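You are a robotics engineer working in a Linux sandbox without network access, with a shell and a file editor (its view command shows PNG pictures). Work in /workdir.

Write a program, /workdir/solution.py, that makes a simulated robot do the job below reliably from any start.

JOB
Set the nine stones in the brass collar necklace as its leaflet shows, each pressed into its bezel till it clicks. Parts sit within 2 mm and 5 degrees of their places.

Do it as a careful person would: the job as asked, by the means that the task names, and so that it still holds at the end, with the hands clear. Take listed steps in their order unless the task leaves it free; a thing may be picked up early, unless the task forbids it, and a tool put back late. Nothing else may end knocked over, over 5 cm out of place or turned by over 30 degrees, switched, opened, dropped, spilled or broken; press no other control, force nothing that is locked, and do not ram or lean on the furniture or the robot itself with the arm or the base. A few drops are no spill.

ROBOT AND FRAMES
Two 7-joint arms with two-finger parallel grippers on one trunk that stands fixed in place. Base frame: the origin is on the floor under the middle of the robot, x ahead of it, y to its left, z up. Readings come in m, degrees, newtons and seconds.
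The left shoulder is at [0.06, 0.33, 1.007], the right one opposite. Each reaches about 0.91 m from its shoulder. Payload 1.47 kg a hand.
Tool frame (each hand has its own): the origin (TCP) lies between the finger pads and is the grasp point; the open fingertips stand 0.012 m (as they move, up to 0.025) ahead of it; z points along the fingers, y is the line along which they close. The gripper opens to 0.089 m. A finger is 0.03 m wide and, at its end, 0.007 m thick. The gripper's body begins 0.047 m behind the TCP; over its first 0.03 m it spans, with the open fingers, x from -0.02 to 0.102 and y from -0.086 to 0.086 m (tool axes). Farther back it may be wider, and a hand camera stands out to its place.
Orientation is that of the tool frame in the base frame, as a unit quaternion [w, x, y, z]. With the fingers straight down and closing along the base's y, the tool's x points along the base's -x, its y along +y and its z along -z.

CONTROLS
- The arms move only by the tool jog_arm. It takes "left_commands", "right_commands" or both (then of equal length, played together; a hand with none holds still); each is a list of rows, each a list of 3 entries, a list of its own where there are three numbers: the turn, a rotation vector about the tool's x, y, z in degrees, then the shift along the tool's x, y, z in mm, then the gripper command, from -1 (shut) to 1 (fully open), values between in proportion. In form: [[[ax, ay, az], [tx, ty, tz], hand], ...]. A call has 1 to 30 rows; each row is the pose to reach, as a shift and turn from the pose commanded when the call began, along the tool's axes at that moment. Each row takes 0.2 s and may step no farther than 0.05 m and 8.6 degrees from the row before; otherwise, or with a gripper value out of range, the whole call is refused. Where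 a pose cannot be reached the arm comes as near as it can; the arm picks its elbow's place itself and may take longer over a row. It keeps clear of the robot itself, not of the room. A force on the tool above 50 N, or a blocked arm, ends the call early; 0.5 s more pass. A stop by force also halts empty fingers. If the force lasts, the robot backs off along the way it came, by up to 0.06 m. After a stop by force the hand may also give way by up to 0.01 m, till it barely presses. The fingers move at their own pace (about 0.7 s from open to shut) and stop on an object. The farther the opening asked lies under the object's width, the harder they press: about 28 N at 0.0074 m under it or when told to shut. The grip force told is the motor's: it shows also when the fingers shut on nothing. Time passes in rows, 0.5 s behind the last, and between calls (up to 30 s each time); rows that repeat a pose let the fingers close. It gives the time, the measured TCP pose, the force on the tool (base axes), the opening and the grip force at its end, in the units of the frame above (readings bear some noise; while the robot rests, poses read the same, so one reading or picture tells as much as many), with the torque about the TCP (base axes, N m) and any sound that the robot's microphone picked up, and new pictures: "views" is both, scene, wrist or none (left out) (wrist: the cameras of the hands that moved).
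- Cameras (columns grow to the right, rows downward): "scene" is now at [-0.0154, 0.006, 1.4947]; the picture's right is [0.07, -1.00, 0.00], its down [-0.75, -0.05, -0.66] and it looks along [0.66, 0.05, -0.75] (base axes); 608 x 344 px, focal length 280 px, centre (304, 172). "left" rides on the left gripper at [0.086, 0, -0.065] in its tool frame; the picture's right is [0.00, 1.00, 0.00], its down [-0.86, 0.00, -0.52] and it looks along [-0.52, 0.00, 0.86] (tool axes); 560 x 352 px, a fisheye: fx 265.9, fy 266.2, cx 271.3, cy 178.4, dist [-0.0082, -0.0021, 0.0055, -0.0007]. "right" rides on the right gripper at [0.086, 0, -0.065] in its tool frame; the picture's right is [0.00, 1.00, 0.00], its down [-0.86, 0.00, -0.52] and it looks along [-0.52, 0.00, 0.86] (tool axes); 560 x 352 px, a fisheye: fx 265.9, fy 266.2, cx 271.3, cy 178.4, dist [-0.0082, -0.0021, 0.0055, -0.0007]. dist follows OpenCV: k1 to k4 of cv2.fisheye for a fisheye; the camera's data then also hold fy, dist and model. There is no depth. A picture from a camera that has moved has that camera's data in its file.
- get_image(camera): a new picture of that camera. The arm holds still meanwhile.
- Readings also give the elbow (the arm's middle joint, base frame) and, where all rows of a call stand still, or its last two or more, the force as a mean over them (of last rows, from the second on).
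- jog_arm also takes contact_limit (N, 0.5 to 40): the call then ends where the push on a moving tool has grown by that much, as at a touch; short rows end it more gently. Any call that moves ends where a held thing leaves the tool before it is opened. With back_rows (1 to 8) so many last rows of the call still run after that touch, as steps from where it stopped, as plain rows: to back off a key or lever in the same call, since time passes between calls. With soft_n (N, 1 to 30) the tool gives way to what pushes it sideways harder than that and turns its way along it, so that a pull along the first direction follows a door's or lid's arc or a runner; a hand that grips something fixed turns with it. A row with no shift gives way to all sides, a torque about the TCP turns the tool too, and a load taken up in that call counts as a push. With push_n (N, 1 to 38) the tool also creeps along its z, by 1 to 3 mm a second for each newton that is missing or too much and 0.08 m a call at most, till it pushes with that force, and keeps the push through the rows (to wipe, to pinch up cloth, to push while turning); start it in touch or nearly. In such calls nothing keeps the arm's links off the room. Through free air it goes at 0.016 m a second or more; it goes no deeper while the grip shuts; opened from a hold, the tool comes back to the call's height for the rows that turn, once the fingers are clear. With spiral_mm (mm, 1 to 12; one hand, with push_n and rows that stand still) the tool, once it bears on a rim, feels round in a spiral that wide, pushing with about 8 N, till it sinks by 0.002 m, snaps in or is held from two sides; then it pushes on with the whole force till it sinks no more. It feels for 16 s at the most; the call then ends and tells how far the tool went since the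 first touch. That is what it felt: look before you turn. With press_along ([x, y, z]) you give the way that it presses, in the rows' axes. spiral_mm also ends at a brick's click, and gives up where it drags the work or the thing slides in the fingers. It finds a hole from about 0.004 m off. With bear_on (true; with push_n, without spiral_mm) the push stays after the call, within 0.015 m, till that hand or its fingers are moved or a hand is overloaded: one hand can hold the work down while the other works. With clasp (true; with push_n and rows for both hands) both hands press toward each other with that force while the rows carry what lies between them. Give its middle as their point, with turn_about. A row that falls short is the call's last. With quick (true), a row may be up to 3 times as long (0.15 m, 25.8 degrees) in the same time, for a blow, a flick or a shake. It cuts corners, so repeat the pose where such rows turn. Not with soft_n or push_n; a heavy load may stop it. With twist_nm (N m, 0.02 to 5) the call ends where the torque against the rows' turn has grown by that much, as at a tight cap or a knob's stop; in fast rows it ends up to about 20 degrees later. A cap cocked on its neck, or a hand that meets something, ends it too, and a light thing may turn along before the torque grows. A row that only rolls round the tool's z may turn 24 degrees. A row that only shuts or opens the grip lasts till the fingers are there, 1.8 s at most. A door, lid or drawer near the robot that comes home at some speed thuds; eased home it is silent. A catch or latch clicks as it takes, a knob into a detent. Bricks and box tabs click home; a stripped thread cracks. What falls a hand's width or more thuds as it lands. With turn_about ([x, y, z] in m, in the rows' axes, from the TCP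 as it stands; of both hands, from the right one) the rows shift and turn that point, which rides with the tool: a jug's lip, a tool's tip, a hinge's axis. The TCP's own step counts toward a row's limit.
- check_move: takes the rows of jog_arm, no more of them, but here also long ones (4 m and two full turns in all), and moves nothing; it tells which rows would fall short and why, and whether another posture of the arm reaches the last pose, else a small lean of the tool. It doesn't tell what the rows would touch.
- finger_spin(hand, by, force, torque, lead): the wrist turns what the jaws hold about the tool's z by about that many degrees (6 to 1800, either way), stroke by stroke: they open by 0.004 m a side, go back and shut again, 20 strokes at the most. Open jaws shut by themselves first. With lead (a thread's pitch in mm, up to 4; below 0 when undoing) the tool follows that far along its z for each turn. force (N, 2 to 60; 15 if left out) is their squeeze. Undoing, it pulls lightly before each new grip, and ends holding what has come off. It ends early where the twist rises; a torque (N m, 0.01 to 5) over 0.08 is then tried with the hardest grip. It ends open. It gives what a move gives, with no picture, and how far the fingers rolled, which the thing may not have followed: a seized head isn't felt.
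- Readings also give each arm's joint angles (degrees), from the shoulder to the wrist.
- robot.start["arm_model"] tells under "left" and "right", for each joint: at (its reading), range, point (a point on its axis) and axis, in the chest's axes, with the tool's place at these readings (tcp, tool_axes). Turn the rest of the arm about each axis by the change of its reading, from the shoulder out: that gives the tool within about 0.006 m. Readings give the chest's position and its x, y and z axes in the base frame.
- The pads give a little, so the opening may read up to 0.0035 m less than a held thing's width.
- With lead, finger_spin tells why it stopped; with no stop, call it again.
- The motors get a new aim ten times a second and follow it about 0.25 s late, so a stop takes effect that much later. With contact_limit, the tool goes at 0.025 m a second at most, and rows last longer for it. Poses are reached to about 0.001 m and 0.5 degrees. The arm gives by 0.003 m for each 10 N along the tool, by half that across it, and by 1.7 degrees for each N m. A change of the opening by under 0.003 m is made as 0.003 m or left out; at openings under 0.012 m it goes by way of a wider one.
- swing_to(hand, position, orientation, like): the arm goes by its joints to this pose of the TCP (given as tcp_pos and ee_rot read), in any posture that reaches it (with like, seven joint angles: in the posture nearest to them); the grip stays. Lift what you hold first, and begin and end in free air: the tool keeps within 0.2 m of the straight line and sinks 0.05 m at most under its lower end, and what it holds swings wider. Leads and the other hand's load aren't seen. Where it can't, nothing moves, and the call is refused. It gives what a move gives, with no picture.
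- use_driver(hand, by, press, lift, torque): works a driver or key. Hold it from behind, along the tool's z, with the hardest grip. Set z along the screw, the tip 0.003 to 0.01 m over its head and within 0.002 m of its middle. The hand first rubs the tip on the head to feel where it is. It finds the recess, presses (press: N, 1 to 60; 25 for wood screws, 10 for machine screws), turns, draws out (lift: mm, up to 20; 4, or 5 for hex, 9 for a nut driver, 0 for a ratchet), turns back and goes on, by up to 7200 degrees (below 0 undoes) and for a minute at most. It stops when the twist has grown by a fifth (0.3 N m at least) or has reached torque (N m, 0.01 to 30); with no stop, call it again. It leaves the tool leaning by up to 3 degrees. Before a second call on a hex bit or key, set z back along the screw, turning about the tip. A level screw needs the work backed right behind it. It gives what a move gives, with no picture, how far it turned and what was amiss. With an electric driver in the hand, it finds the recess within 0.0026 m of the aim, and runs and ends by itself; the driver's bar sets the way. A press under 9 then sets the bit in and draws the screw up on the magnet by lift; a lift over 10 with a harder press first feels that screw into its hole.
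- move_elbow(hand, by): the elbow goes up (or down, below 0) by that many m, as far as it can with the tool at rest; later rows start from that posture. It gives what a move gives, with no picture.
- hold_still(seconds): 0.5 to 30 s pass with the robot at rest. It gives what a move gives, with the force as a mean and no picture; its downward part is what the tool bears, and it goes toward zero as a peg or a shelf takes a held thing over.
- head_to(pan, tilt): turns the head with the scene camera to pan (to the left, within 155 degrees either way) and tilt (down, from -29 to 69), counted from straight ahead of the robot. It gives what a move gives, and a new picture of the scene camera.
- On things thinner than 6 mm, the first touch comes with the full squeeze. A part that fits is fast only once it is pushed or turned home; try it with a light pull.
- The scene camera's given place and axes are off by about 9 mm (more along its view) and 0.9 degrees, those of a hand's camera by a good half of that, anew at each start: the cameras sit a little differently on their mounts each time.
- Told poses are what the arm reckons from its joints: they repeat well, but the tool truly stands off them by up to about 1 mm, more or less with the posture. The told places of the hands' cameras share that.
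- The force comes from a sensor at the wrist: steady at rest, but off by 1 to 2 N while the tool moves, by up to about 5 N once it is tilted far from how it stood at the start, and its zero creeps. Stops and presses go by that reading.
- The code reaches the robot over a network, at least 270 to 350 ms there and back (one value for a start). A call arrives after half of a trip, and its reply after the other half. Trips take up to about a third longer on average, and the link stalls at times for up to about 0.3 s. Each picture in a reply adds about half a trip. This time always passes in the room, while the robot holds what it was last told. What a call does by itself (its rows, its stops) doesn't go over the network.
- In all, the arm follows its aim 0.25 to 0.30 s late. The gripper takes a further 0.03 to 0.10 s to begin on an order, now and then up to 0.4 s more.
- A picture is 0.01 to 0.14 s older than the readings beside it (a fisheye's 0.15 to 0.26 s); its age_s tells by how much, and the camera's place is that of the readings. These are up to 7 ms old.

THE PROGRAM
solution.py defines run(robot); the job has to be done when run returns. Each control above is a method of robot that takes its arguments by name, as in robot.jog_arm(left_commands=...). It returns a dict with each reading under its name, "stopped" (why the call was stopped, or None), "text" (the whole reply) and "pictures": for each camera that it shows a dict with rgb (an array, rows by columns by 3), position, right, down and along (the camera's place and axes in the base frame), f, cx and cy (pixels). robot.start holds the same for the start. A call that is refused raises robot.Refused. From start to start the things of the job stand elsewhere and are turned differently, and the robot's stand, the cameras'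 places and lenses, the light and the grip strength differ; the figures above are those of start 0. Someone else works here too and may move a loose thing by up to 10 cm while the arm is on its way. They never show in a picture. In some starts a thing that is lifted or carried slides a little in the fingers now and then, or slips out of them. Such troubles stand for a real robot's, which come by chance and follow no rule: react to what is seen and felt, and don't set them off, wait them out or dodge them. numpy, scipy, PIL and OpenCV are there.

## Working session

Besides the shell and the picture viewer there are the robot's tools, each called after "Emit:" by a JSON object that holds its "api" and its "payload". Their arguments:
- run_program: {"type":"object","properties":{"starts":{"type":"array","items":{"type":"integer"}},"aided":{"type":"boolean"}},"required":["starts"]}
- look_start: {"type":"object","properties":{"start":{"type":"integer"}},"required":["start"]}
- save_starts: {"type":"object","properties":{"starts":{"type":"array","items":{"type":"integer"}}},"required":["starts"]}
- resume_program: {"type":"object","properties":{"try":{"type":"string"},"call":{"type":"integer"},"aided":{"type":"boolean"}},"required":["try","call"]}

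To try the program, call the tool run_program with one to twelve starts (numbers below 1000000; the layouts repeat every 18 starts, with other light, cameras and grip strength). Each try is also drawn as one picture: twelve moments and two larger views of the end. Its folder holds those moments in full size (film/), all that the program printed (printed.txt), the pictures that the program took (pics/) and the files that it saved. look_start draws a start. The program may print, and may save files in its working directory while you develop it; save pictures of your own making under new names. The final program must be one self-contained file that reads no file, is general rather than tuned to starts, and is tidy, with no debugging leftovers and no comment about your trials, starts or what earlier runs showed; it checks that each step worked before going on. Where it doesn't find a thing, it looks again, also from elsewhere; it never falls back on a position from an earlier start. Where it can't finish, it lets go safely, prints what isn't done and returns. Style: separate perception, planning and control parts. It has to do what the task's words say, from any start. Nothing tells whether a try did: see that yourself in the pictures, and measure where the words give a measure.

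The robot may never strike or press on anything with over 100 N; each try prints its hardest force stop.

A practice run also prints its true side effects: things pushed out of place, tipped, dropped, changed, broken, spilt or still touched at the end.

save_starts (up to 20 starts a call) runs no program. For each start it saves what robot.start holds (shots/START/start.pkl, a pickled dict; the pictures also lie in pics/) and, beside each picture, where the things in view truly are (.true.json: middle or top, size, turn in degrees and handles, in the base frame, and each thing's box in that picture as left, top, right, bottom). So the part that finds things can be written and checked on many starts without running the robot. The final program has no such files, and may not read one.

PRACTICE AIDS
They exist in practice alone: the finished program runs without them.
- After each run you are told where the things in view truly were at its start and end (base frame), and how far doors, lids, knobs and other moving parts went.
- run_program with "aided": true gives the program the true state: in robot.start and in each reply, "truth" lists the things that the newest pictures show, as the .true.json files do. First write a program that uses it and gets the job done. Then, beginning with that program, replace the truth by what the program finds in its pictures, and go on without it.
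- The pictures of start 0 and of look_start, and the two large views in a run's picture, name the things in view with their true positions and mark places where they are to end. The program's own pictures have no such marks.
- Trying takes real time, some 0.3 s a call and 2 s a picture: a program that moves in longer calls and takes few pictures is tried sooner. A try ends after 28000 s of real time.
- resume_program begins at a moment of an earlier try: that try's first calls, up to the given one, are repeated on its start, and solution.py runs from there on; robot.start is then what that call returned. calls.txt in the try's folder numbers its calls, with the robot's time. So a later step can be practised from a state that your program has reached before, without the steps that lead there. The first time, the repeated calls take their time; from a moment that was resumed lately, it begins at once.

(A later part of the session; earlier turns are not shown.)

View /workdir/dev/v/q1.png

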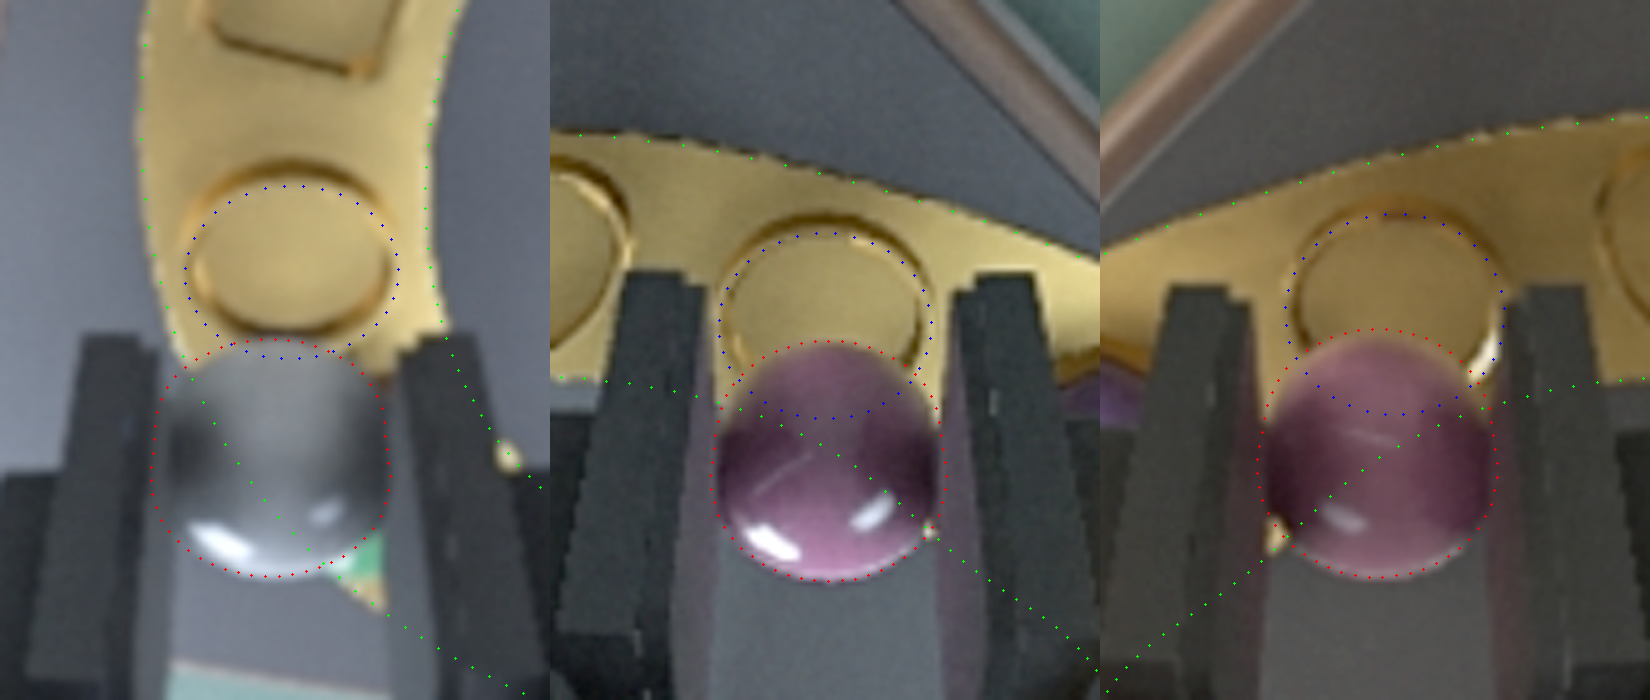

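```bash
cd /workdir && wc -l src/*.py && cat src/a_head.py src/b_things.py src/c_vision.py
```

```text
   77 src/a_head.py
  138 src/b_things.py
  210 src/c_vision.py
   84 src/d1_table.py
   69 src/d2_survey.py
  202 src/d3_stone.py
  242 src/e_plan.py
  223 src/f_grasp.py
  177 src/g_control.py
  503 src/h_job.py
 1925 total
"""Set the nine stones in the brass collar necklace, in the order of its leaflet.

Parts: knowledge of the things, perception, planning, control, and the job itself.
Lengths are in metres and angles in degrees, unless a name says otherwise.
"""
from contextlib import suppress
from copy import copy
from dataclasses import dataclass
from itertools import combinations, product

import cv2
import numpy as np
from scipy import ndimage
from scipy.spatial.transform import Rotation

MM = 0.001
UP = np.array([0.0, 0.0, 1.0])


def rot_z(angle):
    return Rotation.from_euler("z", angle, degrees=True).as_matrix()


def rot_y(angle):
    return Rotation.from_euler("y", angle, degrees=True).as_matrix()


def rot_vec(radians):
    return Rotation.from_rotvec(radians).as_matrix()


def unit(v):
    return v / (np.linalg.norm(v, axis=-1, keepdims=True) + 1e-12)


def wrap(angle, period=360.0):
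    return (angle + period / 2) % period - period / 2


def heading(v):
    return np.degrees(np.arctan2(v[1], v[0]))


@dataclass
class Pose:
    """A frame in the base frame: its origin and, as columns, its axes."""
    origin: np.ndarray
    axes: np.ndarray

    def place(self, points):
        return np.asarray(points) @ self.axes.T + self.origin

    def local(self, points):
        return (np.asarray(points) - self.origin) @ self.axes

    def times(self, other):
        return Pose(self.place(other.origin), self.axes @ other.axes)

    def inverse(self):
        return Pose(-self.origin @ self.axes, self.axes.T)

    def nudged(self, step):
        """Shifted by step[:3] and turned about its origin by step[3:6] (radians), in base axes."""
        return Pose(self.origin + step[:3], rot_vec(step[3:6]) @ self.axes)

    def shifted(self, shift):
        return Pose(self.origin + shift, self.axes)

    @property
    def yaw(self):
        return heading(self.axes[:, 1]) - 90.0

    @property
    def tilt(self):
        return np.degrees(np.arccos(np.clip(self.axes[2, 2], -1, 1)))


# ======================================================================================
# The things: sizes and shapes
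# ======================================================================================

TABLE_Z = 0.740
BOARD_HEIGHT = 6 * MM
PLATE_HEIGHT = 32 * MM          # top of the collar's plate over the table

# The collar's frame lies in the top of the plate, at the middle of its arc; y points to the opening.
ARC_RADIUS = 97.5 * MM
ARC_END = 101.0
PLATE_THICKNESS = 0.2 * MM
PAD_DEPTH = 1.5 * MM            # the dark pad under the plate's top
RIM_HEIGHT = 4.5 * MM
PROUD = 1 * MM                  # a stone in its bezel stands this much higher till it clicks
BLOCK_CENTRE = np.array([0.0, -39.4 * MM])
BLOCK_HALF = np.array([135 * MM, 87.5 * MM])


def block_middle(collar):
    return collar.place(np.append(BLOCK_CENTRE, 0))


def over_block(collar, points, margin=0.0):
    return np.all(abs(collar.local(points)[..., :2] - BLOCK_CENTRE) < BLOCK_HALF + margin, -1)


def plate_half_width(angle):
    return (16.2 + 6.5 * np.exp(-(angle / 17.2) ** 2)) * MM


def on_arc(angle, radius=ARC_RADIUS):
    a = np.radians(angle)
    return np.stack([radius * np.sin(a), -radius * np.cos(a), np.zeros_like(a * radius)], -1)


def on_plate(collar, points, margin=0.0):
    x, y, _ = np.moveaxis(collar.local(points), -1, 0)
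    angle = np.degrees(np.arctan2(x, -y))
    return (abs(np.hypot(x, y) - ARC_RADIUS) < plate_half_width(angle) + margin) & (abs(angle) < ARC_END + 5)


def on_open_pad(collar, place):
    return bool(over_block(collar, place, -15 * MM) and not on_plate(collar, place, 15 * MM))


def resting_levels(collar, place):
    """The heights of the surfaces that a stone can lie on at this place."""
    if on_open_pad(collar, place):
        return [collar.origin[2] - PAD_DEPTH]
    if over_block(collar, place):
        return [collar.origin[2] + z for z in (-PAD_DEPTH, PROUD, RIM_HEIGHT)]
    return [TABLE_Z, TABLE_Z + BOARD_HEIGHT]


def plate_outline():
    """Points round the plate's edge and their outward normals."""
    angles = np.arange(-98.0, 98.1, 2.0)
    points, normals = [], []
    for side in (1, -1):
        here, ahead = (on_arc(a, ARC_RADIUS + side * plate_half_width(a)) for a in (angles, angles + 0.01))
        points.append(here)
        normals.append(side * np.cross(unit(ahead - here), UP))
        radii = ARC_RADIUS + np.linspace(-13, 13, 9) * MM
        points.append(on_arc(np.full(9, side * ARC_END), radii))
        normals.append(np.tile(unit(on_arc(side * (ARC_END + 90.0))), (9, 1)))
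    return np.vstack(points), np.vstack(normals)


STONE_HEIGHT = 15 * MM
STONE_WALL = 9 * MM             # straight wall over the flat base; the dome sits on it
# Height over the base and width, as a part of the whole, of the rings that make up a stone.
STONE_RINGS = [(0.0, 0.92), (1.0, 1.0), (9.0, 1.0), (10.3, 0.976), (11.5, 0.91), (12.5, 0.815),
               (13.4, 0.68), (14.2, 0.5), (14.8, 0.26), (15.0, 0.05)]


@dataclass(eq=False)
class Kind:
    """A kind of stone. Its frame lies in the middle of its box, z toward the dome, y along its length."""
    name: str
    half: tuple                 # half width and half length
    cut: str
    bezel_angles: tuple         # where its bezels lie on the arc

    def __post_init__(self):
        a, b = self.half
        if self.cut == "square":
            short = a - 2 * MM
            girdle = np.array([[sx * x, sy * y] for sx in (1, -1) for sy in (1, -1)
                               for x, y in ((a, short), (short, a))])
        else:
            t = np.radians(np.arange(0, 360, 10))
            girdle = np.c_[a * np.cos(t), b * np.sin(t)]
        self.points = np.vstack([np.c_[girdle * scale, np.full(len(girdle), z * MM - STONE_HEIGHT / 2)]
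                                 for z, scale in STONE_RINGS])
        self.symmetry = {"round": None, "oval": 180.0, "square": 90.0}[self.cut]

    def extent(self, direction):
        """How far the stone reaches from its middle along directions given in its own axes."""
        return (np.asarray(direction) @ self.points.T).max(-1)


# In the order of the leaflet's steps.
KINDS = [Kind("purple", (13.5 * MM, 18.8 * MM), "oval", (0.0,)),
         Kind("pink", (11.2 * MM, 11.2 * MM), "round", (24.5, -24.5)),
         Kind("green", (9.0 * MM, 13.5 * MM), "oval", (46.1, -46.1)),
         Kind("white", (11.2 * MM, 11.2 * MM), "round", (67.0, -67.0)),
         Kind("red", (9.0 * MM, 9.0 * MM), "square", (88.0, -88.0))]
KIND = {kind.name: kind for kind in KINDS}


@dataclass
class Stone:
    kind: Kind
    pose: Pose
    flat: bool = False          # it lies on its base, on a level surface

    def reach(self, direction):
        return self.kind.extent(direction @ self.pose.axes)

    def width(self, direction):
        return self.reach(direction) + self.reach(-direction)

    @property
    def lowest(self):
        return self.pose.origin[2] - self.reach(-UP)


def seat(collar, angle):
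    """The pose of a stone that is set in the bezel at this angle."""
    return Pose(collar.place(on_arc(angle) + UP * STONE_HEIGHT / 2), rot_z(collar.yaw))


LEAFLET_WIDTH = 0.42
LEAFLET_HEIGHT = 0.265
LEAFLET_LEAN = 30.0


# ======================================================================================
# Perception
# ======================================================================================

class View:
    """A picture with its camera; `mount` corrects the told camera pose (shift, turn; camera axes)."""

    def __init__(self, picture, mount=np.zeros(6)):
        u, _, vt = np.linalg.svd(np.array([picture["right"], picture["down"], picture["along"]], float).T)
        self.told = Pose(np.array(picture["position"], float), u @ vt)
        self.rgb = np.asarray(picture["rgb"]).astype(np.float32)
        self.focal = np.array([picture["f"], picture.get("fy", picture["f"])], float)
        self.centre = np.array([picture["cx"], picture["cy"]], float)
        self.dist = picture["dist"] if picture.get("model") == "fisheye" else None
        self.hidden = np.zeros(self.rgb.shape[:2], np.uint8)
        self.layers = {}
        self.remount(mount)

    def without(self, bodies):
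        """The same view, less the parts of the picture that these convex bodies cover."""
        view = copy(self)
        view.hidden = self.hidden.copy()
        for corners in bodies:
            cv2.fillConvexPoly(view.hidden, cv2.convexHull(self.project(corners).round().astype(np.int32)), 1)
        return view

    def remount(self, mount):
        self.camera = self.told.times(Pose(mount[:3], rot_vec(mount[3:6])))

    def _bend(self, angle):
        k, a2 = self.dist, angle * angle
        return 1 + a2 * (k[0] + a2 * (k[1] + a2 * (k[2] + a2 * k[3])))

    def project(self, points):
        p = self.camera.local(points)
        if self.dist is None:
            return p[..., :2] / np.maximum(p[..., 2:], 1e-3) * self.focal + self.centre
        radius = np.hypot(p[..., 0], p[..., 1]) + 1e-12
        angle = np.minimum(np.arctan2(radius, p[..., 2]), 1.5)
        return p[..., :2] * (angle * self._bend(angle) / radius)[..., None] * self.focal + self.centre

    def rays(self, pixels):
        m = (np.asarray(pixels, float) - self.centre) / self.focal
        if self.dist is None:
            return unit(np.concatenate([m, np.ones_like(m[..., :1])], -1)) @ self.camera.axes.T
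        bent = np.linalg.norm(m, axis=-1, keepdims=True) + 1e-12
        angle = bent
        for _ in range(5):
            angle = bent / self._bend(angle)
        return np.concatenate([m / bent * np.sin(angle), np.cos(angle)], -1) @ self.camera.axes.T

    def on_level(self, pixels, z):
        rays = self.rays(pixels)
        return self.camera.origin + rays * ((z - self.camera.origin[2]) / rays[..., 2:])

    def shows(self, pixels, margin=3):
        height, width = self.rgb.shape[:2]
        inside = np.all((pixels > margin) & (pixels < np.array([width, height]) - 1 - margin), -1)
        if self.dist is not None:
            inside &= np.linalg.norm(pixels - [width / 2, height / 2], axis=-1) < 0.49 * width - margin
        column, row = np.moveaxis(np.where(inside[..., None], pixels, 0).astype(int), -1, 0)
        return inside & (self.hidden[row, column] == 0)

    def sample(self, pixels, image=None):
        image = self.rgb if image is None else image
        flat = np.asarray(pixels, np.float32)
        return cv2.remap(image, flat[..., 0], flat[..., 1], cv2.INTER_CUBIC, borderMode=cv2.BORDER_REPLICATE)


PROFILE_STEP = 0.25     # pixels between samples across an edge


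def profiles(view, pixels, normals, reach):
    """Colours along each normal, and the offsets (pixels) at which they were taken."""
    offsets = np.arange(-reach, reach + 0.01, PROFILE_STEP)
    return view.sample(pixels[:, None] + normals[:, None] * offsets[:, None]), offsets


def peaks(strength, offsets):
    """Offset and height of the highest point of each row, to a fraction of a sample."""
    index = strength[:, 1:-1].argmax(1) + 1
    before, top, after = (strength[np.arange(len(index)), index + k] for k in (-1, 0, 1))
    fraction = np.clip(0.5 * (before - after) / np.minimum(before - 2 * top + after, -1e-6), -1, 1)
    return offsets[index] + fraction * PROFILE_STEP, top, index


def robust_fit(misfit, steps, prior_mean, prior_sigma, scale, rounds=3):
    """Gauss-Newton with Cauchy weights on misfit(x) (pixels), from x = 0; gives x and its covariance."""
    x = np.zeros(len(steps))
    base = misfit(x)
    slope = np.stack([(misfit(np.eye(len(x))[i] * step) - base) / step for i, step in enumerate(steps)], 1)
    stiffness = np.diag(1 / np.asarray(prior_sigma, float) ** 2)
    for _ in range(rounds + 2):
        weight = 1 / (1 + ((base + slope @ x) / scale) ** 2) / scale ** 2
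        normal = slope.T @ (slope * weight[:, None]) + stiffness
        x = np.linalg.solve(normal, stiffness @ prior_mean - slope.T @ (weight * base))
    return x, np.linalg.inv(normal)


# ---------------------------------------------------------------------------- the collar

OUTLINE, OUTLINE_NORMALS = plate_outline()


def yellowness(rgb):
    return (0.5 * (rgb[..., 0] + rgb[..., 1]) - rgb[..., 2]) / (rgb.mean(-1) + 15)


def level_grid(x_range, y_range, cell, z):
    x, y = np.meshgrid(np.arange(*x_range, cell), np.arange(*y_range, cell))
    return np.dstack([x, y, np.full_like(x, z)])


def search_collar(view, plate_z):
    """Rough pose of the collar anywhere on the table, by its brass arc on the dark pad."""
    cell, half = 3 * MM, 162 * MM
    grid = level_grid((0.1, 1.1), (-0.65, 0.65), cell, plate_z)
    pixels = view.project(grid)
    brass = np.clip((yellowness(view.sample(pixels)) - 0.1) / 0.4, 0, 1)
    evidence = ((brass - 0.4) * view.shows(pixels)).astype(np.float32)
    patch = level_grid((-half, half + cell / 2), (-half, half + cell / 2), cell, 0.0)
    best = (-np.inf, None)
    for yaw in np.arange(0.0, 360.0, 4.0):
        local = patch @ rot_z(yaw) + np.append(BLOCK_CENTRE, 0)
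        angle = np.degrees(np.arctan2(local[..., 0], -local[..., 1]))
        depth = plate_half_width(angle) - abs(np.hypot(local[..., 0], local[..., 1]) - ARC_RADIUS)
        plate = (depth > 0) & (abs(angle) < ARC_END)
        pad = np.all(abs(local[..., :2] - BLOCK_CENTRE) < BLOCK_HALF - 4 * MM, -1) & ~plate
        template = (plate / plate.sum() - pad / pad.sum()).astype(np.float32)
        _, score, _, (column, row) = cv2.minMaxLoc(cv2.matchTemplate(evidence, template, cv2.TM_CCORR))
        if score > best[0]:
            middle = grid[row + len(patch) // 2, column + len(patch) // 2]
            best = (score, Pose(middle - rot_z(yaw) @ np.append(BLOCK_CENTRE, 0), rot_z(yaw)))
    return best[1] if best[0] > 0.2 else None


def plate_edges(view, collar, reach):
    """Where the picture has brass-to-pad edges near the outline: model points, pixels, normals."""
    points = OUTLINE.copy()
    facing = ((collar.local(view.camera.origin) - points) * OUTLINE_NORMALS).sum(1) > 0
    points[facing, 2] -= PLATE_THICKNESS
    pixels = view.project(collar.place(points))
    along = unit(view.project(collar.place(points + np.cross(UP, OUTLINE_NORMALS) * 1e-4)) - pixels)
    normals = along[:, ::-1] * [-1, 1]
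    colours, offsets = profiles(view, pixels, normals, reach + 2)
    brass = colours @ np.array([0.75, 0.25, -0.8], np.float32)
    fall = -ndimage.gaussian_filter1d(brass, 2.5, axis=1, order=1)
    offset, height, index = peaks(fall[:, 8:-8], offsets[8:-8])
    rows = np.arange(len(index))
    inner, outer = yellowness(colours[rows, index]), yellowness(colours[rows, index + 16])
    good = view.shows(pixels) & (height > 1.5) & (inner > 0.2) & (outer < 0.6 * inner) & (outer < 0.3)
    return points[good], (pixels + normals * offset[:, None])[good], normals[good]


def edge_misfit(view, pose, edges, bias):
    points, pixels, normals = edges
    return ((view.project(pose.place(points)) - pixels) * normals).sum(1) + bias


def fit_collar(view, guess, reaches, slack=1.0, turn=0.2):
    """The collar's pose in one picture, and how many outline points agree with it.

    Height and tilt may leave those of the guess by `slack` times what the arm's readings can be off,
    and the yaw by about `turn` radians.
    """
    sigma = np.array([0.02, 0.02, 0.5 * MM * slack, 0.002 * slack, 0.002 * slack, turn, 0.3])
    total, agreeing = np.zeros(7), 0
    for reach in reaches:
        pose = guess.nudged(total)
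        edges = plate_edges(view, pose, reach)
        if len(edges[0]) < 20:
            return guess, 0
        step, _ = robust_fit(lambda x: edge_misfit(view, guess.nudged(total + x), edges, total[6] + x[6]),
                             [1e-5] * 3 + [1e-4] * 3 + [0.1], -total, sigma, max(0.3, reach / 5))
        total += step
        agreeing = int((abs(edge_misfit(view, guess.nudged(total), edges, total[6])) < 0.6).sum())
    return guess.nudged(total), agreeing


def calibrate(views, collar):
    """The camera's mount and the collar's pose from views of the resting collar, and the worst misfit."""
    count = len(views)
    poses = [fit_collar(view, collar, (20, 12, 6, 3), slack=10)[0] for view in views]
    seen = [view.camera.inverse().times(pose) for view, pose in zip(views, poses)]
    mean_yaw = heading(sum(pose.axes[:, 0] for pose in poses))
    level = Pose(np.append(np.median([pose.origin[:2] for pose in poses], 0), collar.origin[2]), rot_z(mean_yaw))
    edges = [plate_edges(view, pose, 2) for view, pose in zip(views, poses)]
    if min(len(found[0]) for found in edges) < 40:
        return np.zeros(6), collar, np.inf

    def misfit(x):
        parts = []
        for i, view in enumerate(views):
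            view.remount(x[:6])
            parts.append(edge_misfit(view, level.nudged(x[6:12] + x[13 + 6 * i:19 + 6 * i]), edges[i], x[12]))
        return np.concatenate(parts)

    pose_steps = [1e-5] * 3 + [1e-4] * 3
    sigma = [4 * MM] * 3 + [0.008] * 3 + [0.02, 0.02, 0.5 * MM, 1e-3, 1e-3, 0.1, 0.3] \
        + ([0.25 * MM] * 3 + [0.0012] * 3) * count
    total = np.zeros(len(sigma))
    for scale in (4.0, 1.0, 0.3, 0.3):
        total += robust_fit(lambda x: misfit(total + x), pose_steps * 2 + [0.1] + pose_steps * count,
                            -total, sigma, scale)[0]
    misfit(total)
    collar = level.nudged(total[6:12])
    worst = max(np.linalg.norm(view.camera.times(pose).origin - collar.origin) for view, pose in zip(views, seen))
    return total[:6], Pose(collar.origin, rot_z(collar.yaw)), worst
```

```bash
cd /workdir && cat src/g_control.py src/h_job.py
```

```text
# ======================================================================================
# Control
# ======================================================================================

TOUCH = 4.0                     # newtons
PRESS_FORCES = (5, 10, 16, 22, 28, 34, 40, 45, 47)
STIFFNESS = 1.7 / MM            # of the arm, downward (N/m)
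SIDE_GIVE = 0.25 * MM           # of the arm, sideways (m/N)
TOUCHED = "as much as was asked"


class Trouble(Exception):
    """A step did not work; the job looks again and goes on from what it sees."""


class Arm:
    """One arm with its gripper and its camera."""

    def __init__(self, robot, side):
        self.robot, self.side = robot, side
        self.reply = robot.start
        self.aim = self.tool                # the pose that the arm is told to hold
        self.adrift = False                 # that pose is known only from a reading
        self.grip = 1.0
        self.mount = np.zeros(6)
        self.clicks = 0

    def read(self, name):
        return np.array(self.reply[f"{self.side}_{name}"], float)

    @property
    def tool(self):
        w, x, y, z = self.read("ee_rot")
        return Pose(self.read("tcp_pos"), Rotation.from_quat([x, y, z, w]).as_matrix())

    @property
    def stance(self):
        return stance_of(self.tool)

    @property
    def opening(self):
        return float(self.read("opening"))

    @property
    def holding(self):
        return self.grip == -1.0 and self.opening > 9 * MM

    @property
    def parked(self):
        return np.linalg.norm(self.stance.tip - parking(self.side).tip) < 0.02

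    def call(self, control, **arguments):
        """One call that moves the arm; gives the reason if it was stopped."""
        try:
            self.reply = control(**arguments)
        except self.robot.Refused as refusal:
            raise Trouble(f"a move was refused: {refusal}") from refusal
        self.clicks += any(line.startswith("heard") and ("snap" in line or "click" in line)
                           for line in self.reply["text"].splitlines())
        return self.reply["stopped"]

    def jog(self, poses, **options):
        rows = [[Rotation.from_matrix(self.aim.axes.T @ pose.axes).as_rotvec(degrees=True).tolist(),
                 (self.aim.local(pose.origin) / MM).tolist(), self.grip] for pose in poses]
        stopped = self.call(self.robot.jog_arm, **{f"{self.side}_commands": rows}, **options)
        if stopped and TOUCHED in stopped:
            line = unit(poses[-1].origin - self.aim.origin)
            self.aim = Pose(self.aim.origin + line * (line @ (self.tool.origin - self.aim.origin)), poses[-1].axes)
        elif stopped or "push_n" in options or "out of reach" in self.reply["text"]:
            self.aim, self.adrift = self.tool, True
        else:
            self.aim = poses[-1]
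        return stopped

    def follow(self, stances):
        poses = [stance.tool for stance in stances + stances[-1:]]
        for first in range(0, len(poses), 25):
            stopped = self.jog(poses[first:first + 25])
            if stopped:
                raise Trouble(stopped)
        self.confirm(stances[-1])

    def confirm(self, stance):
        if np.linalg.norm(self.stance.tip - stance.tip) > 5 * MM or abs(self.tool.axes - stance.axes).max() > 0.05:
            self.aim, self.adrift = self.tool, True
            raise Trouble(f"the {self.side} arm fell short")

    def beside(self, goal):
        """The goal with its yaw counted the short way round from the present one."""
        yaw = stance_of(self.aim).yaw
        return Stance(goal.tip, yaw + wrap(goal.yaw - yaw), goal.lean)

    def move(self, goal):
        self.follow(between(stance_of(self.aim), self.beside(goal), 20 * MM))

    def rise(self, z):
        if stance_of(self.aim).tip[2] < z - 2 * MM:
            self.move(stance_of(self.aim).at_least(z))

    def straighten(self):
        """In free air: bring the elbow, which wanders off as the hand turns, back up, and fix the aim anew."""
        if abs(self.read("joint angles")[2]) > 30:
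            self.adrift |= bool(self.call(self.robot.move_elbow, hand=self.side, by=0.3))
        joints = self.read("joint angles")
        if 30 < abs(joints[2]) < (181 if self.parked else 75):
            joints[:3] = wrap(joints[0] + joints[2]), joints[1] * np.cos(np.radians(joints[2])), 0.0
        elif not self.adrift:
            return
        x, y, z, w = Rotation.from_matrix(self.aim.axes).as_quat().tolist()
        with suppress(Trouble):
            self.adrift = bool(self.call(self.robot.swing_to, hand=self.side, position=self.aim.origin.tolist(),
                                         orientation=[w, x, y, z], like=joints.tolist()))
        if self.adrift:
            self.aim = self.tool

    def travel(self, goal, travel_z, obstacles):
        start = stance_of(self.aim)
        goal = unwound(self.side, start, self.read("joint angles")[6], goal)
        self.follow(route(self.side, start, goal, travel_z, self.opening, obstacles))

    def feel(self, goal, slow):
        """Go straight to the goal, slowly for the last part; says whether a touch ended the move."""
        goal = self.beside(goal)
        for _ in range(4):
            start, before = stance_of(self.aim), self.tool.origin
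            distance = np.linalg.norm(goal.tip - start.tip)
            brake = start.toward(goal, max(1 - slow / max(distance, 1e-6), 0))
            stances = between(start, brake, max(5 * MM, distance / 14)) \
                + between(brake, goal, max(1.3 * MM, slow / 13))
            stopped = self.jog([stance.tool for stance in stances + [goal]], contact_limit=TOUCH)
            if not stopped:
                self.confirm(goal)
                return False
            if TOUCHED not in stopped:
                raise Trouble(stopped)
            if np.linalg.norm(self.tool.origin - before) < 0.8 * MM:
                break
        return True

    def set_opening(self, opening):
        """An opening of 0 shuts the fingers with their full force."""
        grip = float(np.clip(2 * opening / FULL_OPENING - 1, -1, 1))
        if grip != self.grip:
            self.grip = grip
            self.jog([self.aim] * 3)

    def spiral(self):
        """From a touch on a rim, feel round for the hole."""
        self.jog([self.aim] * 3, push_n=8, spiral_mm=3, press_along=(-UP @ self.aim.axes).tolist())

    def press(self):
        """Push straight down from a touch, harder step by step, till it clicks; then ease off."""
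        clicks, start, rest, force = self.clicks, self.aim, self.read("ft_force"), np.zeros(3)
        slack = self.aim.origin - self.tool.origin
        for goal in PRESS_FORCES:
            stretch = self.aim.origin - self.tool.origin - slack + SIDE_GIVE * force * [1, 1, 0]
            if force[2] > 0.45 * goal:
                stretch *= goal / force[2]
            else:
                stretch -= UP * (goal - force[2]) / STIFFNESS
            step = self.tool.origin + slack + stretch - self.aim.origin
            step *= min(1.0, 6 * MM / np.linalg.norm(step))
            if self.jog([self.aim.shifted(step * part) for part in (0.33, 0.67, 1, 1, 1)]):
                return
            force = self.read("ft_force") - rest
            if self.clicks > clicks:
                break
        self.jog([start, start.shifted(UP * 5 * MM)])

    def fingers(self):
        """The corners of the boxes that hold the fingers, in the base frame."""
        return self.tool.place(box_corners(hand_boxes(self.opening)[4:]))

    def look(self):
        return View(self.robot.get_image(camera=self.side)["pictures"][self.side], self.mount)


# ======================================================================================
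# The job
# ======================================================================================

TRAVEL_Z = TABLE_Z + PLATE_HEIGHT + STONE_HEIGHT + 21 * MM      # fingertips; a held stone clears set ones
LOOKOUT_Z = TABLE_Z + 0.1
# Where a hand looks over its half of the table from: aim (from the middle, outward), yaw and lean.
OVERVIEWS = (((0.0, 0.31), 70, 20), ((0.04, 0.22), 40, 15), ((0.1, 0.06), 5, -5), ((-0.06, 0.06), 30, 10))
CALIBRATION_TURNS = ((40, -10), (100, 20), (160, -10), (210, 25), (260, 0))
ATTEMPTS = 16                   # for each stone
SEARCHES = 8                    # of half the table, till a stone counts as lost


def clear_of_table(stance):
    return stance.at_least(TRAVEL_Z + FINGER_HALF * abs(np.sin(np.radians(stance.lean))))


@dataclass
class Load:
    """A stone in the hand."""
    kind: Kind
    held: Pose                  # in the tool frame
    carry: Carry


class Table:
    """What the robot knows of the things on the table."""

    def __init__(self, collar, leaflet, mat):
        self.collar, self.leaflet, self.mat = collar, leaflet, mat
        self.middle = np.append(block_middle(collar)[:2], TABLE_Z)
        self.loose = []             # sightings of stones that are not set
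        self.done = []              # kind and bezel angle of the stones that are
        self.setbacks = []          # places where work on a stone went wrong
        self.bumps = []             # places where a finger met something

    def seats(self, kind):
        return {angle: seat(self.collar, angle) for angle in kind.bezel_angles if (kind, angle) not in self.done}

    def furniture(self):
        return np.vstack([leaflet_points(self.leaflet), block_points(self.collar)])

    def obstacles(self):
        return np.vstack([self.furniture()] + self.bumps + [sighting_points(sighting) for sighting in self.loose]
                         + [seat(self.collar, angle).place(kind.points[::3]) for kind, angle in self.done])

    def pad_spot(self):
        spots = self.collar.place(PAD_SPOTS - UP * PAD_DEPTH)
        return max(spots, key=lambda spot: min([60 * MM] + [np.linalg.norm(s.place - spot) for s in self.loose]))

    def bezel_under(self, stone):
        """The angle of the free bezel that the stone lies in, or None."""
        for angle, target in self.seats(stone.kind).items():
            if stone.pose.tilt < 12 and np.linalg.norm(stone.pose.origin - target.origin - UP * PROUD) < 2.5 * MM:
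                return angle
        return None

    def setbacks_at(self, place):
        return sum(np.linalg.norm(place - other) < 12 * MM for other in self.setbacks)

    def candidate(self, kind, searches):
        """The likeliest loose stone of this kind; doubtful ones count only after some vain searches."""
        def merit(sighting):
            return min(sighting.strength, 0.25) + 0.01 * sighting.strength - 0.1 * self.setbacks_at(sighting.place) \
                + 0.02 * over_block(self.collar, sighting.place) + min(depth_in(self.mat, sighting.place), 0)

        border = -15 * MM if searches < 4 else -0.12
        return max((s for s in self.loose if s.kind is kind and depth_in(self.mat, s.place) > border
                    and self.setbacks_at(s.place) <= searches), default=None, key=merit)

    def note_stones(self, views, low, high):
        """Replace what is known of the loose stones between two corners by what the views show."""
        def inside(place):
            return np.all(place[:2] > low[:2]) and np.all(place[:2] < high[:2])

        taken = [seat(self.collar, angle).origin for _, angle in self.done]
        seen = [s for s in survey(views, low - 30 * MM, high + 30 * MM, self.collar, self.leaflet)
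                if inside(s.place) and all(np.linalg.norm(s.place - place) > 14 * MM for place in taken)]
        self.loose = [s for s in self.loose if not inside(s.place)] + seen

    def note_half(self, side, views):
        low, high = self.mat.min(0) - 0.12, self.mat.max(0) + 0.12
        (low if side == "left" else high)[1] = self.middle[1] - HANDED[side] * 0.04
        self.note_stones(views, low, high)

    def note_leaflet(self, views):
        leaflet, score = fit_leaflet(views, self.leaflet, (0.045, 0.045, 5), (3 * MM, 3 * MM, 1.0))
        if score < 0.25:
            leaflet, score = fit_leaflet(views, self.leaflet, (0.12, 0.12, 20), (5 * MM, 6 * MM, 2.0))
        if score > 0.25:
            self.leaflet = leaflet

    def level_collar(self):
        return Pose(np.append(self.collar.origin[:2], TABLE_Z + PLATE_HEIGHT), rot_z(self.collar.yaw))

    def confirm_collar(self, view):
        """Says whether the view shows the collar where it was, and if so takes its place from this view."""
        collar, agreeing = fit_collar(view, self.level_collar(), (6, 3, 2, 2), turn=0.001)
        if agreeing < 45 or np.linalg.norm(collar.origin - self.collar.origin) > 3 * MM:
            return False
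        self.collar = Pose(collar.origin, rot_z(collar.yaw))
        return True

    def note_collar(self, view):
        """Says whether the view shows the collar anywhere, and well enough to take its pose from."""
        guesses = [self.level_collar(), search_collar(view, TABLE_Z + PLATE_HEIGHT)]
        collar, agreeing = max((fit_collar(view, guess, (14, 8, 4, 2, 2)) for guess in guesses if guess),
                               key=lambda fit: fit[1])
        shift = np.linalg.norm(block_middle(collar) - block_middle(self.collar))
        if agreeing >= 50:
            self.collar = Pose(collar.origin, rot_z(collar.yaw))
        return agreeing >= 100 and shift < 30 * MM


class Job:
    """The steps that the robot takes. One arm works at a time; the other waits aside."""

    def __init__(self, robot):
        self.robot = robot
        self.arms = {side: Arm(robot, side) for side in HANDED}
        self.arm = self.arms["right"]
        self.table = None
        self.load = None
        self.doubt = False          # stones may lie elsewhere than they were seen
        self.unclicked = None       # the bezel in which a stone was pressed without a click

    # ------------------------------------------------------------------------ getting about

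    def sides(self):
        """The side of the working arm, then the other."""
        return sorted(HANDED, key=lambda side: side != self.arm.side)

    def travel(self, goal, travel_z=TRAVEL_Z):
        if goal is None:
            raise Trouble(f"the {self.arm.side} hand has no way there")
        self.arm.rise(TRAVEL_Z)
        self.arm.straighten()
        self.arm.travel(goal, travel_z, leaflet_points(self.table.leaflet))

    def take_turn(self, side):
        if side != self.arm.side:
            self.park()
        self.arm = self.arms[side]

    def park(self):
        if not self.arm.parked:
            self.travel(parking(self.arm.side), LOOKOUT_Z)

    # ------------------------------------------------------------------------ looking

    def look(self):
        """A view from the working hand, less its fingers and what they hold."""
        return self.unobstructed(self.arm.look())

    def unobstructed(self, view):
        stones = [self.arm.tool.times(self.load.held).place(1.15 * self.load.kind.points)] if self.load else []
< truncated lines 334-357 >
...               for aim, yaw, lean in OVERVIEWS]
        self.table.note_leaflet(views)
        return views

    def find_collar(self):
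        for distance, turn in ((0.22, 0), (0.22, 0), (0.34, 0), (0.24, 60), (0.4, -60), (0.24, -60)):
            view = self.look_from(block_middle(self.table.collar), distance, self.arm.stance.yaw + turn, 10.0)
            if self.table.note_collar(view):
                return
        raise Trouble("the collar is not in sight")

    def calibrate_camera(self):
        """Work out how the hand's camera sits, from views round the collar."""
        arm, table = self.arm, self.table
        best = (np.inf, arm.mount, table.collar)
        for attempt in range(5):
            middle = block_middle(table.collar)
            facing = heading(middle - SHOULDER[arm.side]) + 7.0 * attempt
            views = [self.look_from(middle, 0.215, facing + turn * HANDED[arm.side], lean)
                     for turn, lean in CALIBRATION_TURNS]
            rough = search_collar(views[-1], TABLE_Z + PLATE_HEIGHT) or table.collar
            mount, table.collar, worst = calibrate(views, rough)
            best = min(best, (worst, mount, table.collar), key=lambda result: result[0])
            if best[0] < (1.5 + attempt) * MM:
                arm.mount = best[1]
                return
        raise Trouble(f"the {arm.side} camera's views of the collar do not agree")

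    def get_to_know(self, side):
        """Calibrate the camera of this side, and see what lies on its half of the table."""
        self.take_turn(side)
        views = self.overview()
        self.calibrate_camera()
        for view in views:
            view.remount(self.arm.mount)
        self.table.note_leaflet(views)
        self.table.note_half(side, views)

    def get_bearings(self):
        self.table = table = self.look_at_table()
        for side in self.sides():
            for attempts_left in (2, 1, 0):
                try:
                    self.get_to_know(side)
                    break
                except Trouble:
                    if not attempts_left:
                        raise
        offset = (block_middle(table.collar) - table.middle)[:2]
        if np.linalg.norm(offset) < 25 * MM:                # by this much the head's camera was off
            table.mat = (table.mat + offset).astype(np.float32)

    def find(self, kind):
        """A loose stone of this kind; looks over the table again till one shows. None if none does."""
        sides = self.sides()
        for searches in range(SEARCHES):
            sighting = None if self.doubt else self.table.candidate(kind, searches)
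            if sighting:
                return sighting
            self.take_turn(sides[searches % 2])
            views = self.overview(searches // 2)
            if not any(self.table.confirm_collar(view) for view in views[::-1]):
                self.find_collar()
            self.table.note_half(self.arm.side, views)
            self.doubt = False
        return self.table.candidate(kind, np.inf)

    def close_views(self, place):
        """Views of a place from close by, with the nearer hand; from other sides after each setback there."""
        setbacks = self.table.setbacks_at(place)
        obstacles = np.vstack([self.table.furniture(), fence_points(self.table.mat)])
        for side in sorted(HANDED, key=lambda side: np.linalg.norm(place - SHOULDER[side]) - 0.06 * (side == self.arm.side)):
            stances = stone_views(side, place, self.arms[side].stance.yaw + 100.0 * setbacks, obstacles)
            if stances:
                break
        else:
            raise Trouble("neither hand can look there")
        self.take_turn(side)
        self.arm.rise(TRAVEL_Z)
        self.arm.set_opening(FULL_OPENING)
        self.travel(stances[0])
        views = [self.look()]
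        for stance in stances[1:]:
            self.arm.move(stance)
            views.append(self.look())
        return views

    def examine(self, sighting):
        """The stone that was sighted, with its pose; it is taken off the list of loose ones."""
        table, kind, place = self.table, sighting.kind, sighting.place
        views = self.close_views(place)
        if over_block(table.collar, place, 10 * MM) and not any(table.confirm_collar(view) for view in views):
            self.find_collar()
        table.note_stones(views, place - 60 * MM, place + 60 * MM)
        near = [s for s in table.loose if s.kind is kind and np.linalg.norm(s.place - place) < 15 * MM]
        table.loose = [s for s in table.loose if s not in near]
        stone = locate_stone(views, kind, near[0].place if near else place, table.collar)
        if stone is None:
            raise Trouble(f"no {kind.name} stone lies where one was seen")
        return stone

    # ------------------------------------------------------------------------ handling

    def plan(self, stone, by_pad):
        """Straight into a bezel if that can be done and is wanted, else by way of the pad."""
        table, obstacles, carries = self.table, self.table.obstacles(), []
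        for side in self.sides() if stone.flat and not by_pad else ():
            carries.append(plan_setting(side, stone, table.seats(stone.kind), obstacles))
            if carries[-1] and carries[-1].cost < 6:
                return carries[-1]
        for side in () if any(carries) and on_open_pad(table.collar, stone.pose.origin) else self.sides():
            carries.append(plan_relaying(side, stone, table.pad_spot(), table.collar, obstacles))
            if carries[-1] and carries[-1].cost < 12:
                break
        if not any(carries):
            raise Trouble(f"neither hand can take the {stone.kind.name} stone where it lies")
        return min(filter(None, carries), key=lambda carry: carry.cost + 8 * (not carry.into_bezel))

    def come_down(self, stance, slow):
        """Lower the open fingers to a stance, or nearly."""
        arm = self.arm
        if arm.feel(stance, slow):
            if arm.stance.tip[2] > stance.tip[2] + 2.5 * MM:
                self.table.bumps.append(arm.fingers()[:2].mean(1) - UP * 10 * MM)
                raise Trouble("something is in the way of the fingers")
            arm.move(stance_of(arm.aim).shifted(UP * 0.5 * MM))

    def pick(self, stone, carry):
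        """Take the stone and lift it; says whether it came, or is fast in a bezel."""
        self.take_turn(carry.side)
        arm, stance, name = self.arm, carry.pick, stone.kind.name
        width = stone.width(stance.axes[:, 1])
        arm.rise(TRAVEL_Z)
        arm.set_opening(width + PLAY)
        self.travel(clear_of_table(stance))
        self.come_down(stance.shifted(UP * 18 * MM), slow=0.0)
        seen = check_stone(arm.look(), stone)
        if seen is None or np.linalg.norm(seen.origin - stone.pose.origin) > 3 * MM:
            raise Trouble(f"the {name} stone has moved")
        self.come_down(stance.shifted(seen.origin - stone.pose.origin), slow=18 * MM)
        held = arm.tool.inverse().times(seen)
        arm.set_opening(0.0)
        if not arm.holding or (stone.flat and abs(arm.opening - width) > 4 * MM):
            arm.set_opening(width + PLAY)
            raise Trouble(f"the fingers missed the {name} stone")
        self.load = Load(stone.kind, Pose(held.origin * [1, 0, 1], held.axes) if stone.flat else held, carry)
        if on_plate(self.table.collar, seen.origin) and arm.feel(stance_of(arm.aim).shifted(UP * 8 * MM), slow=8 * MM):
            self.let_go(RELEASE_PLAY)
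            return False
        arm.rise(TRAVEL_Z)
        return True

    def let_go(self, play):
        """Open the fingers a little and lift them clear; the stone is a loose one again."""
        arm, load = self.arm, self.load
        self.table.loose.append(Sighting(load.kind, arm.tool.place(load.held.origin), 1.0))
        self.load = None
        arm.set_opening(arm.opening + play)
        arm.rise(TRAVEL_Z)

    def lower_and_let_go(self, stance):
        if not self.arm.feel(stance.shifted(-UP * 8 * MM), slow=15 * MM) or not self.arm.holding:
            raise Trouble(f"the {self.load.kind.name} stone did not come to rest")
        self.let_go(PLAY)

    def lay_down(self):
        """Lay the held stone on the pad."""
        load, table = self.load, self.table
        for _ in range(4):
            _, stance = best_laying(self.arm.side, load.kind, load.held, load.carry.put.lean, table.pad_spot(),
                                    table.collar, table.obstacles())
            self.travel(stance and clear_of_table(stance))
            if table.confirm_collar(self.look()):
                self.lower_and_let_go(stance)
                return
            self.find_collar()
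        raise Trouble("the collar does not stay in one place")

    def put_back(self):
        self.travel(clear_of_table(self.load.carry.pick))
        self.lower_and_let_go(self.load.carry.pick)

    def put_down_here(self):
        stance = stance_of(self.arm.aim)
        self.lower_and_let_go(stance.shifted(UP * (TABLE_Z + GRIP_HEIGHT - stance.tip[2])))

    def line_up(self):
        """Hold the stone over a bezel and look at both; gives the stance down in the bezel and its angle, or None."""
        arm, load, table = self.arm, self.load, self.table
        lean = load.carry.put.lean
        for _ in range(4):
            _, stance, angle = best_setting(arm.side, load.kind, load.held, lean, table.seats(load.kind), table.obstacles())
            if stance is None:
                return None
            self.travel(stance.at_least(TRAVEL_Z))
            view = arm.look()
            if not table.confirm_collar(self.unobstructed(view)):
                self.find_collar()
                continue
            expected = arm.tool.times(load.held)
            seen = check_stone(view, Stone(load.kind, expected)) or expected
            if np.linalg.norm(seen.origin - expected.origin) > 2.5 * MM or abs(wrap(seen.yaw - expected.yaw)) > 10:
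                return None
            options = setting_stances(load.kind, arm.tool.inverse().times(seen), lean, seat(table.collar, angle))
            return min(options, key=lambda option: abs(wrap(option.yaw - stance.yaw))), angle
        return None

    def insert(self):
        """Bring the held stone down into a bezel and let go; gives the bezel's angle, or None."""
        arm = self.arm
        for _ in range(2):
            lined_up = self.line_up()
            if lined_up is None:
                return None
            stance, angle = lined_up
            arm.move(stance.at_least(TRAVEL_Z))
            touched = arm.feel(stance.shifted(-UP * 3 * MM), slow=11 * MM)
            if touched and PROUD + 1.5 * MM < arm.stance.tip[2] - stance.tip[2] < RIM_HEIGHT + 3 * MM:
                arm.spiral()
            if touched and arm.holding and abs(arm.stance.tip[2] - stance.tip[2] - PROUD) < 1.5 * MM:
                self.let_go(RELEASE_PLAY)
                return angle
            arm.rise(TRAVEL_Z)
            if not arm.holding:
                raise Trouble(f"the {self.load.kind.name} stone slipped out of the fingers")
            self.find_collar()
        return None

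    def press_home(self, kind, angle):
        """Press the stone that lies in this bezel with the shut fingertips till it clicks."""
        arm, table = self.arm, self.table
        arm.rise(TRAVEL_Z)
        arm.set_opening(0.0)
        for _ in range(3):
            stance = best_pressing(arm.side, seat(table.collar, angle), arm.stance.yaw, table.furniture())
            self.travel(stance and stance.at_least(TRAVEL_Z))
            if table.confirm_collar(self.look()):
                break
            self.find_collar()
        else:
            raise Trouble("the collar does not stay in one place")
        stance, clicks = pressing(seat(table.collar, angle), stance.yaw, stance.lean), arm.clicks
        if not arm.feel(stance.shifted(-UP * 4 * MM), slow=9 * MM) or abs(arm.stance.tip[2] - stance.tip[2]) > 2.5 * MM:
            raise Trouble(f"the {kind.name} stone is not down in its bezel")
        if arm.clicks == clicks:
            arm.press()
        if arm.clicks == clicks:
            self.unclicked = angle
            raise Trouble(f"the {kind.name} stone did not click")
        self.note_set(kind, angle)
        arm.rise(TRAVEL_Z)

    def note_set(self, kind, angle):
        table = self.table
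        table.done.append((kind, angle))
        table.loose = [s for s in table.loose if np.linalg.norm(s.place - seat(table.collar, angle).origin) > 14 * MM]
        table.bumps = []

    def work_on(self, sighting):
        """Set the sighted stone, or bring it a step nearer to that."""
        stone = self.examine(sighting)
        angle = self.table.bezel_under(stone)
        suspect = angle is not None and angle == self.unclicked
        if angle is None or suspect:
            carry = self.plan(stone, by_pad=suspect)
            if not self.pick(stone, carry):
                if not suspect:
                    raise Trouble(f"the {stone.kind.name} stone is stuck")
                self.note_set(stone.kind, angle)
                return
            self.unclicked = None
            angle = self.insert() if carry.into_bezel else None
        if angle is None:
            self.lay_down()
        else:
            self.press_home(stone.kind, angle)

    def recover(self):
        """Put down what the hand holds and lift it clear."""
        self.doubt = True
        for put_down in (self.lay_down, self.put_back, self.put_down_here):
            if self.load and self.arm.holding:
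                with suppress(Trouble):
                    put_down()
        self.load = None
        with suppress(Trouble):
            self.arm.rise(TRAVEL_Z)

    def set_stone(self, kind):
        """Set one more stone of this kind; says whether that was done."""
        count = len(self.table.done)
        for _ in range(ATTEMPTS):
            sighting = None
            try:
                sighting = self.find(kind)
                if sighting is None:
                    break
                self.work_on(sighting)
            except Trouble as trouble:
                print(f"Trying again: {trouble}.")
                self.table.setbacks += [sighting.place] if sighting else []
                self.recover()
            if len(self.table.done) > count:
                return True
        return False

    def stand_clear(self):
        self.recover()
        with suppress(Trouble):
            self.park()


def run(robot):
    job = Job(robot)
    try:
        job.get_bearings()
    except Trouble as trouble:
        print(f"Not done, no stone is set: {trouble}.")
        return
    try:
        unset = [kind.name for kind in KINDS for _ in kind.bezel_angles if not job.set_stone(kind)]
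    finally:
        job.stand_clear()
    print(f"Not done, these stones are not set: {', '.join(unset)}." if unset else "All nine stones are set.")
```

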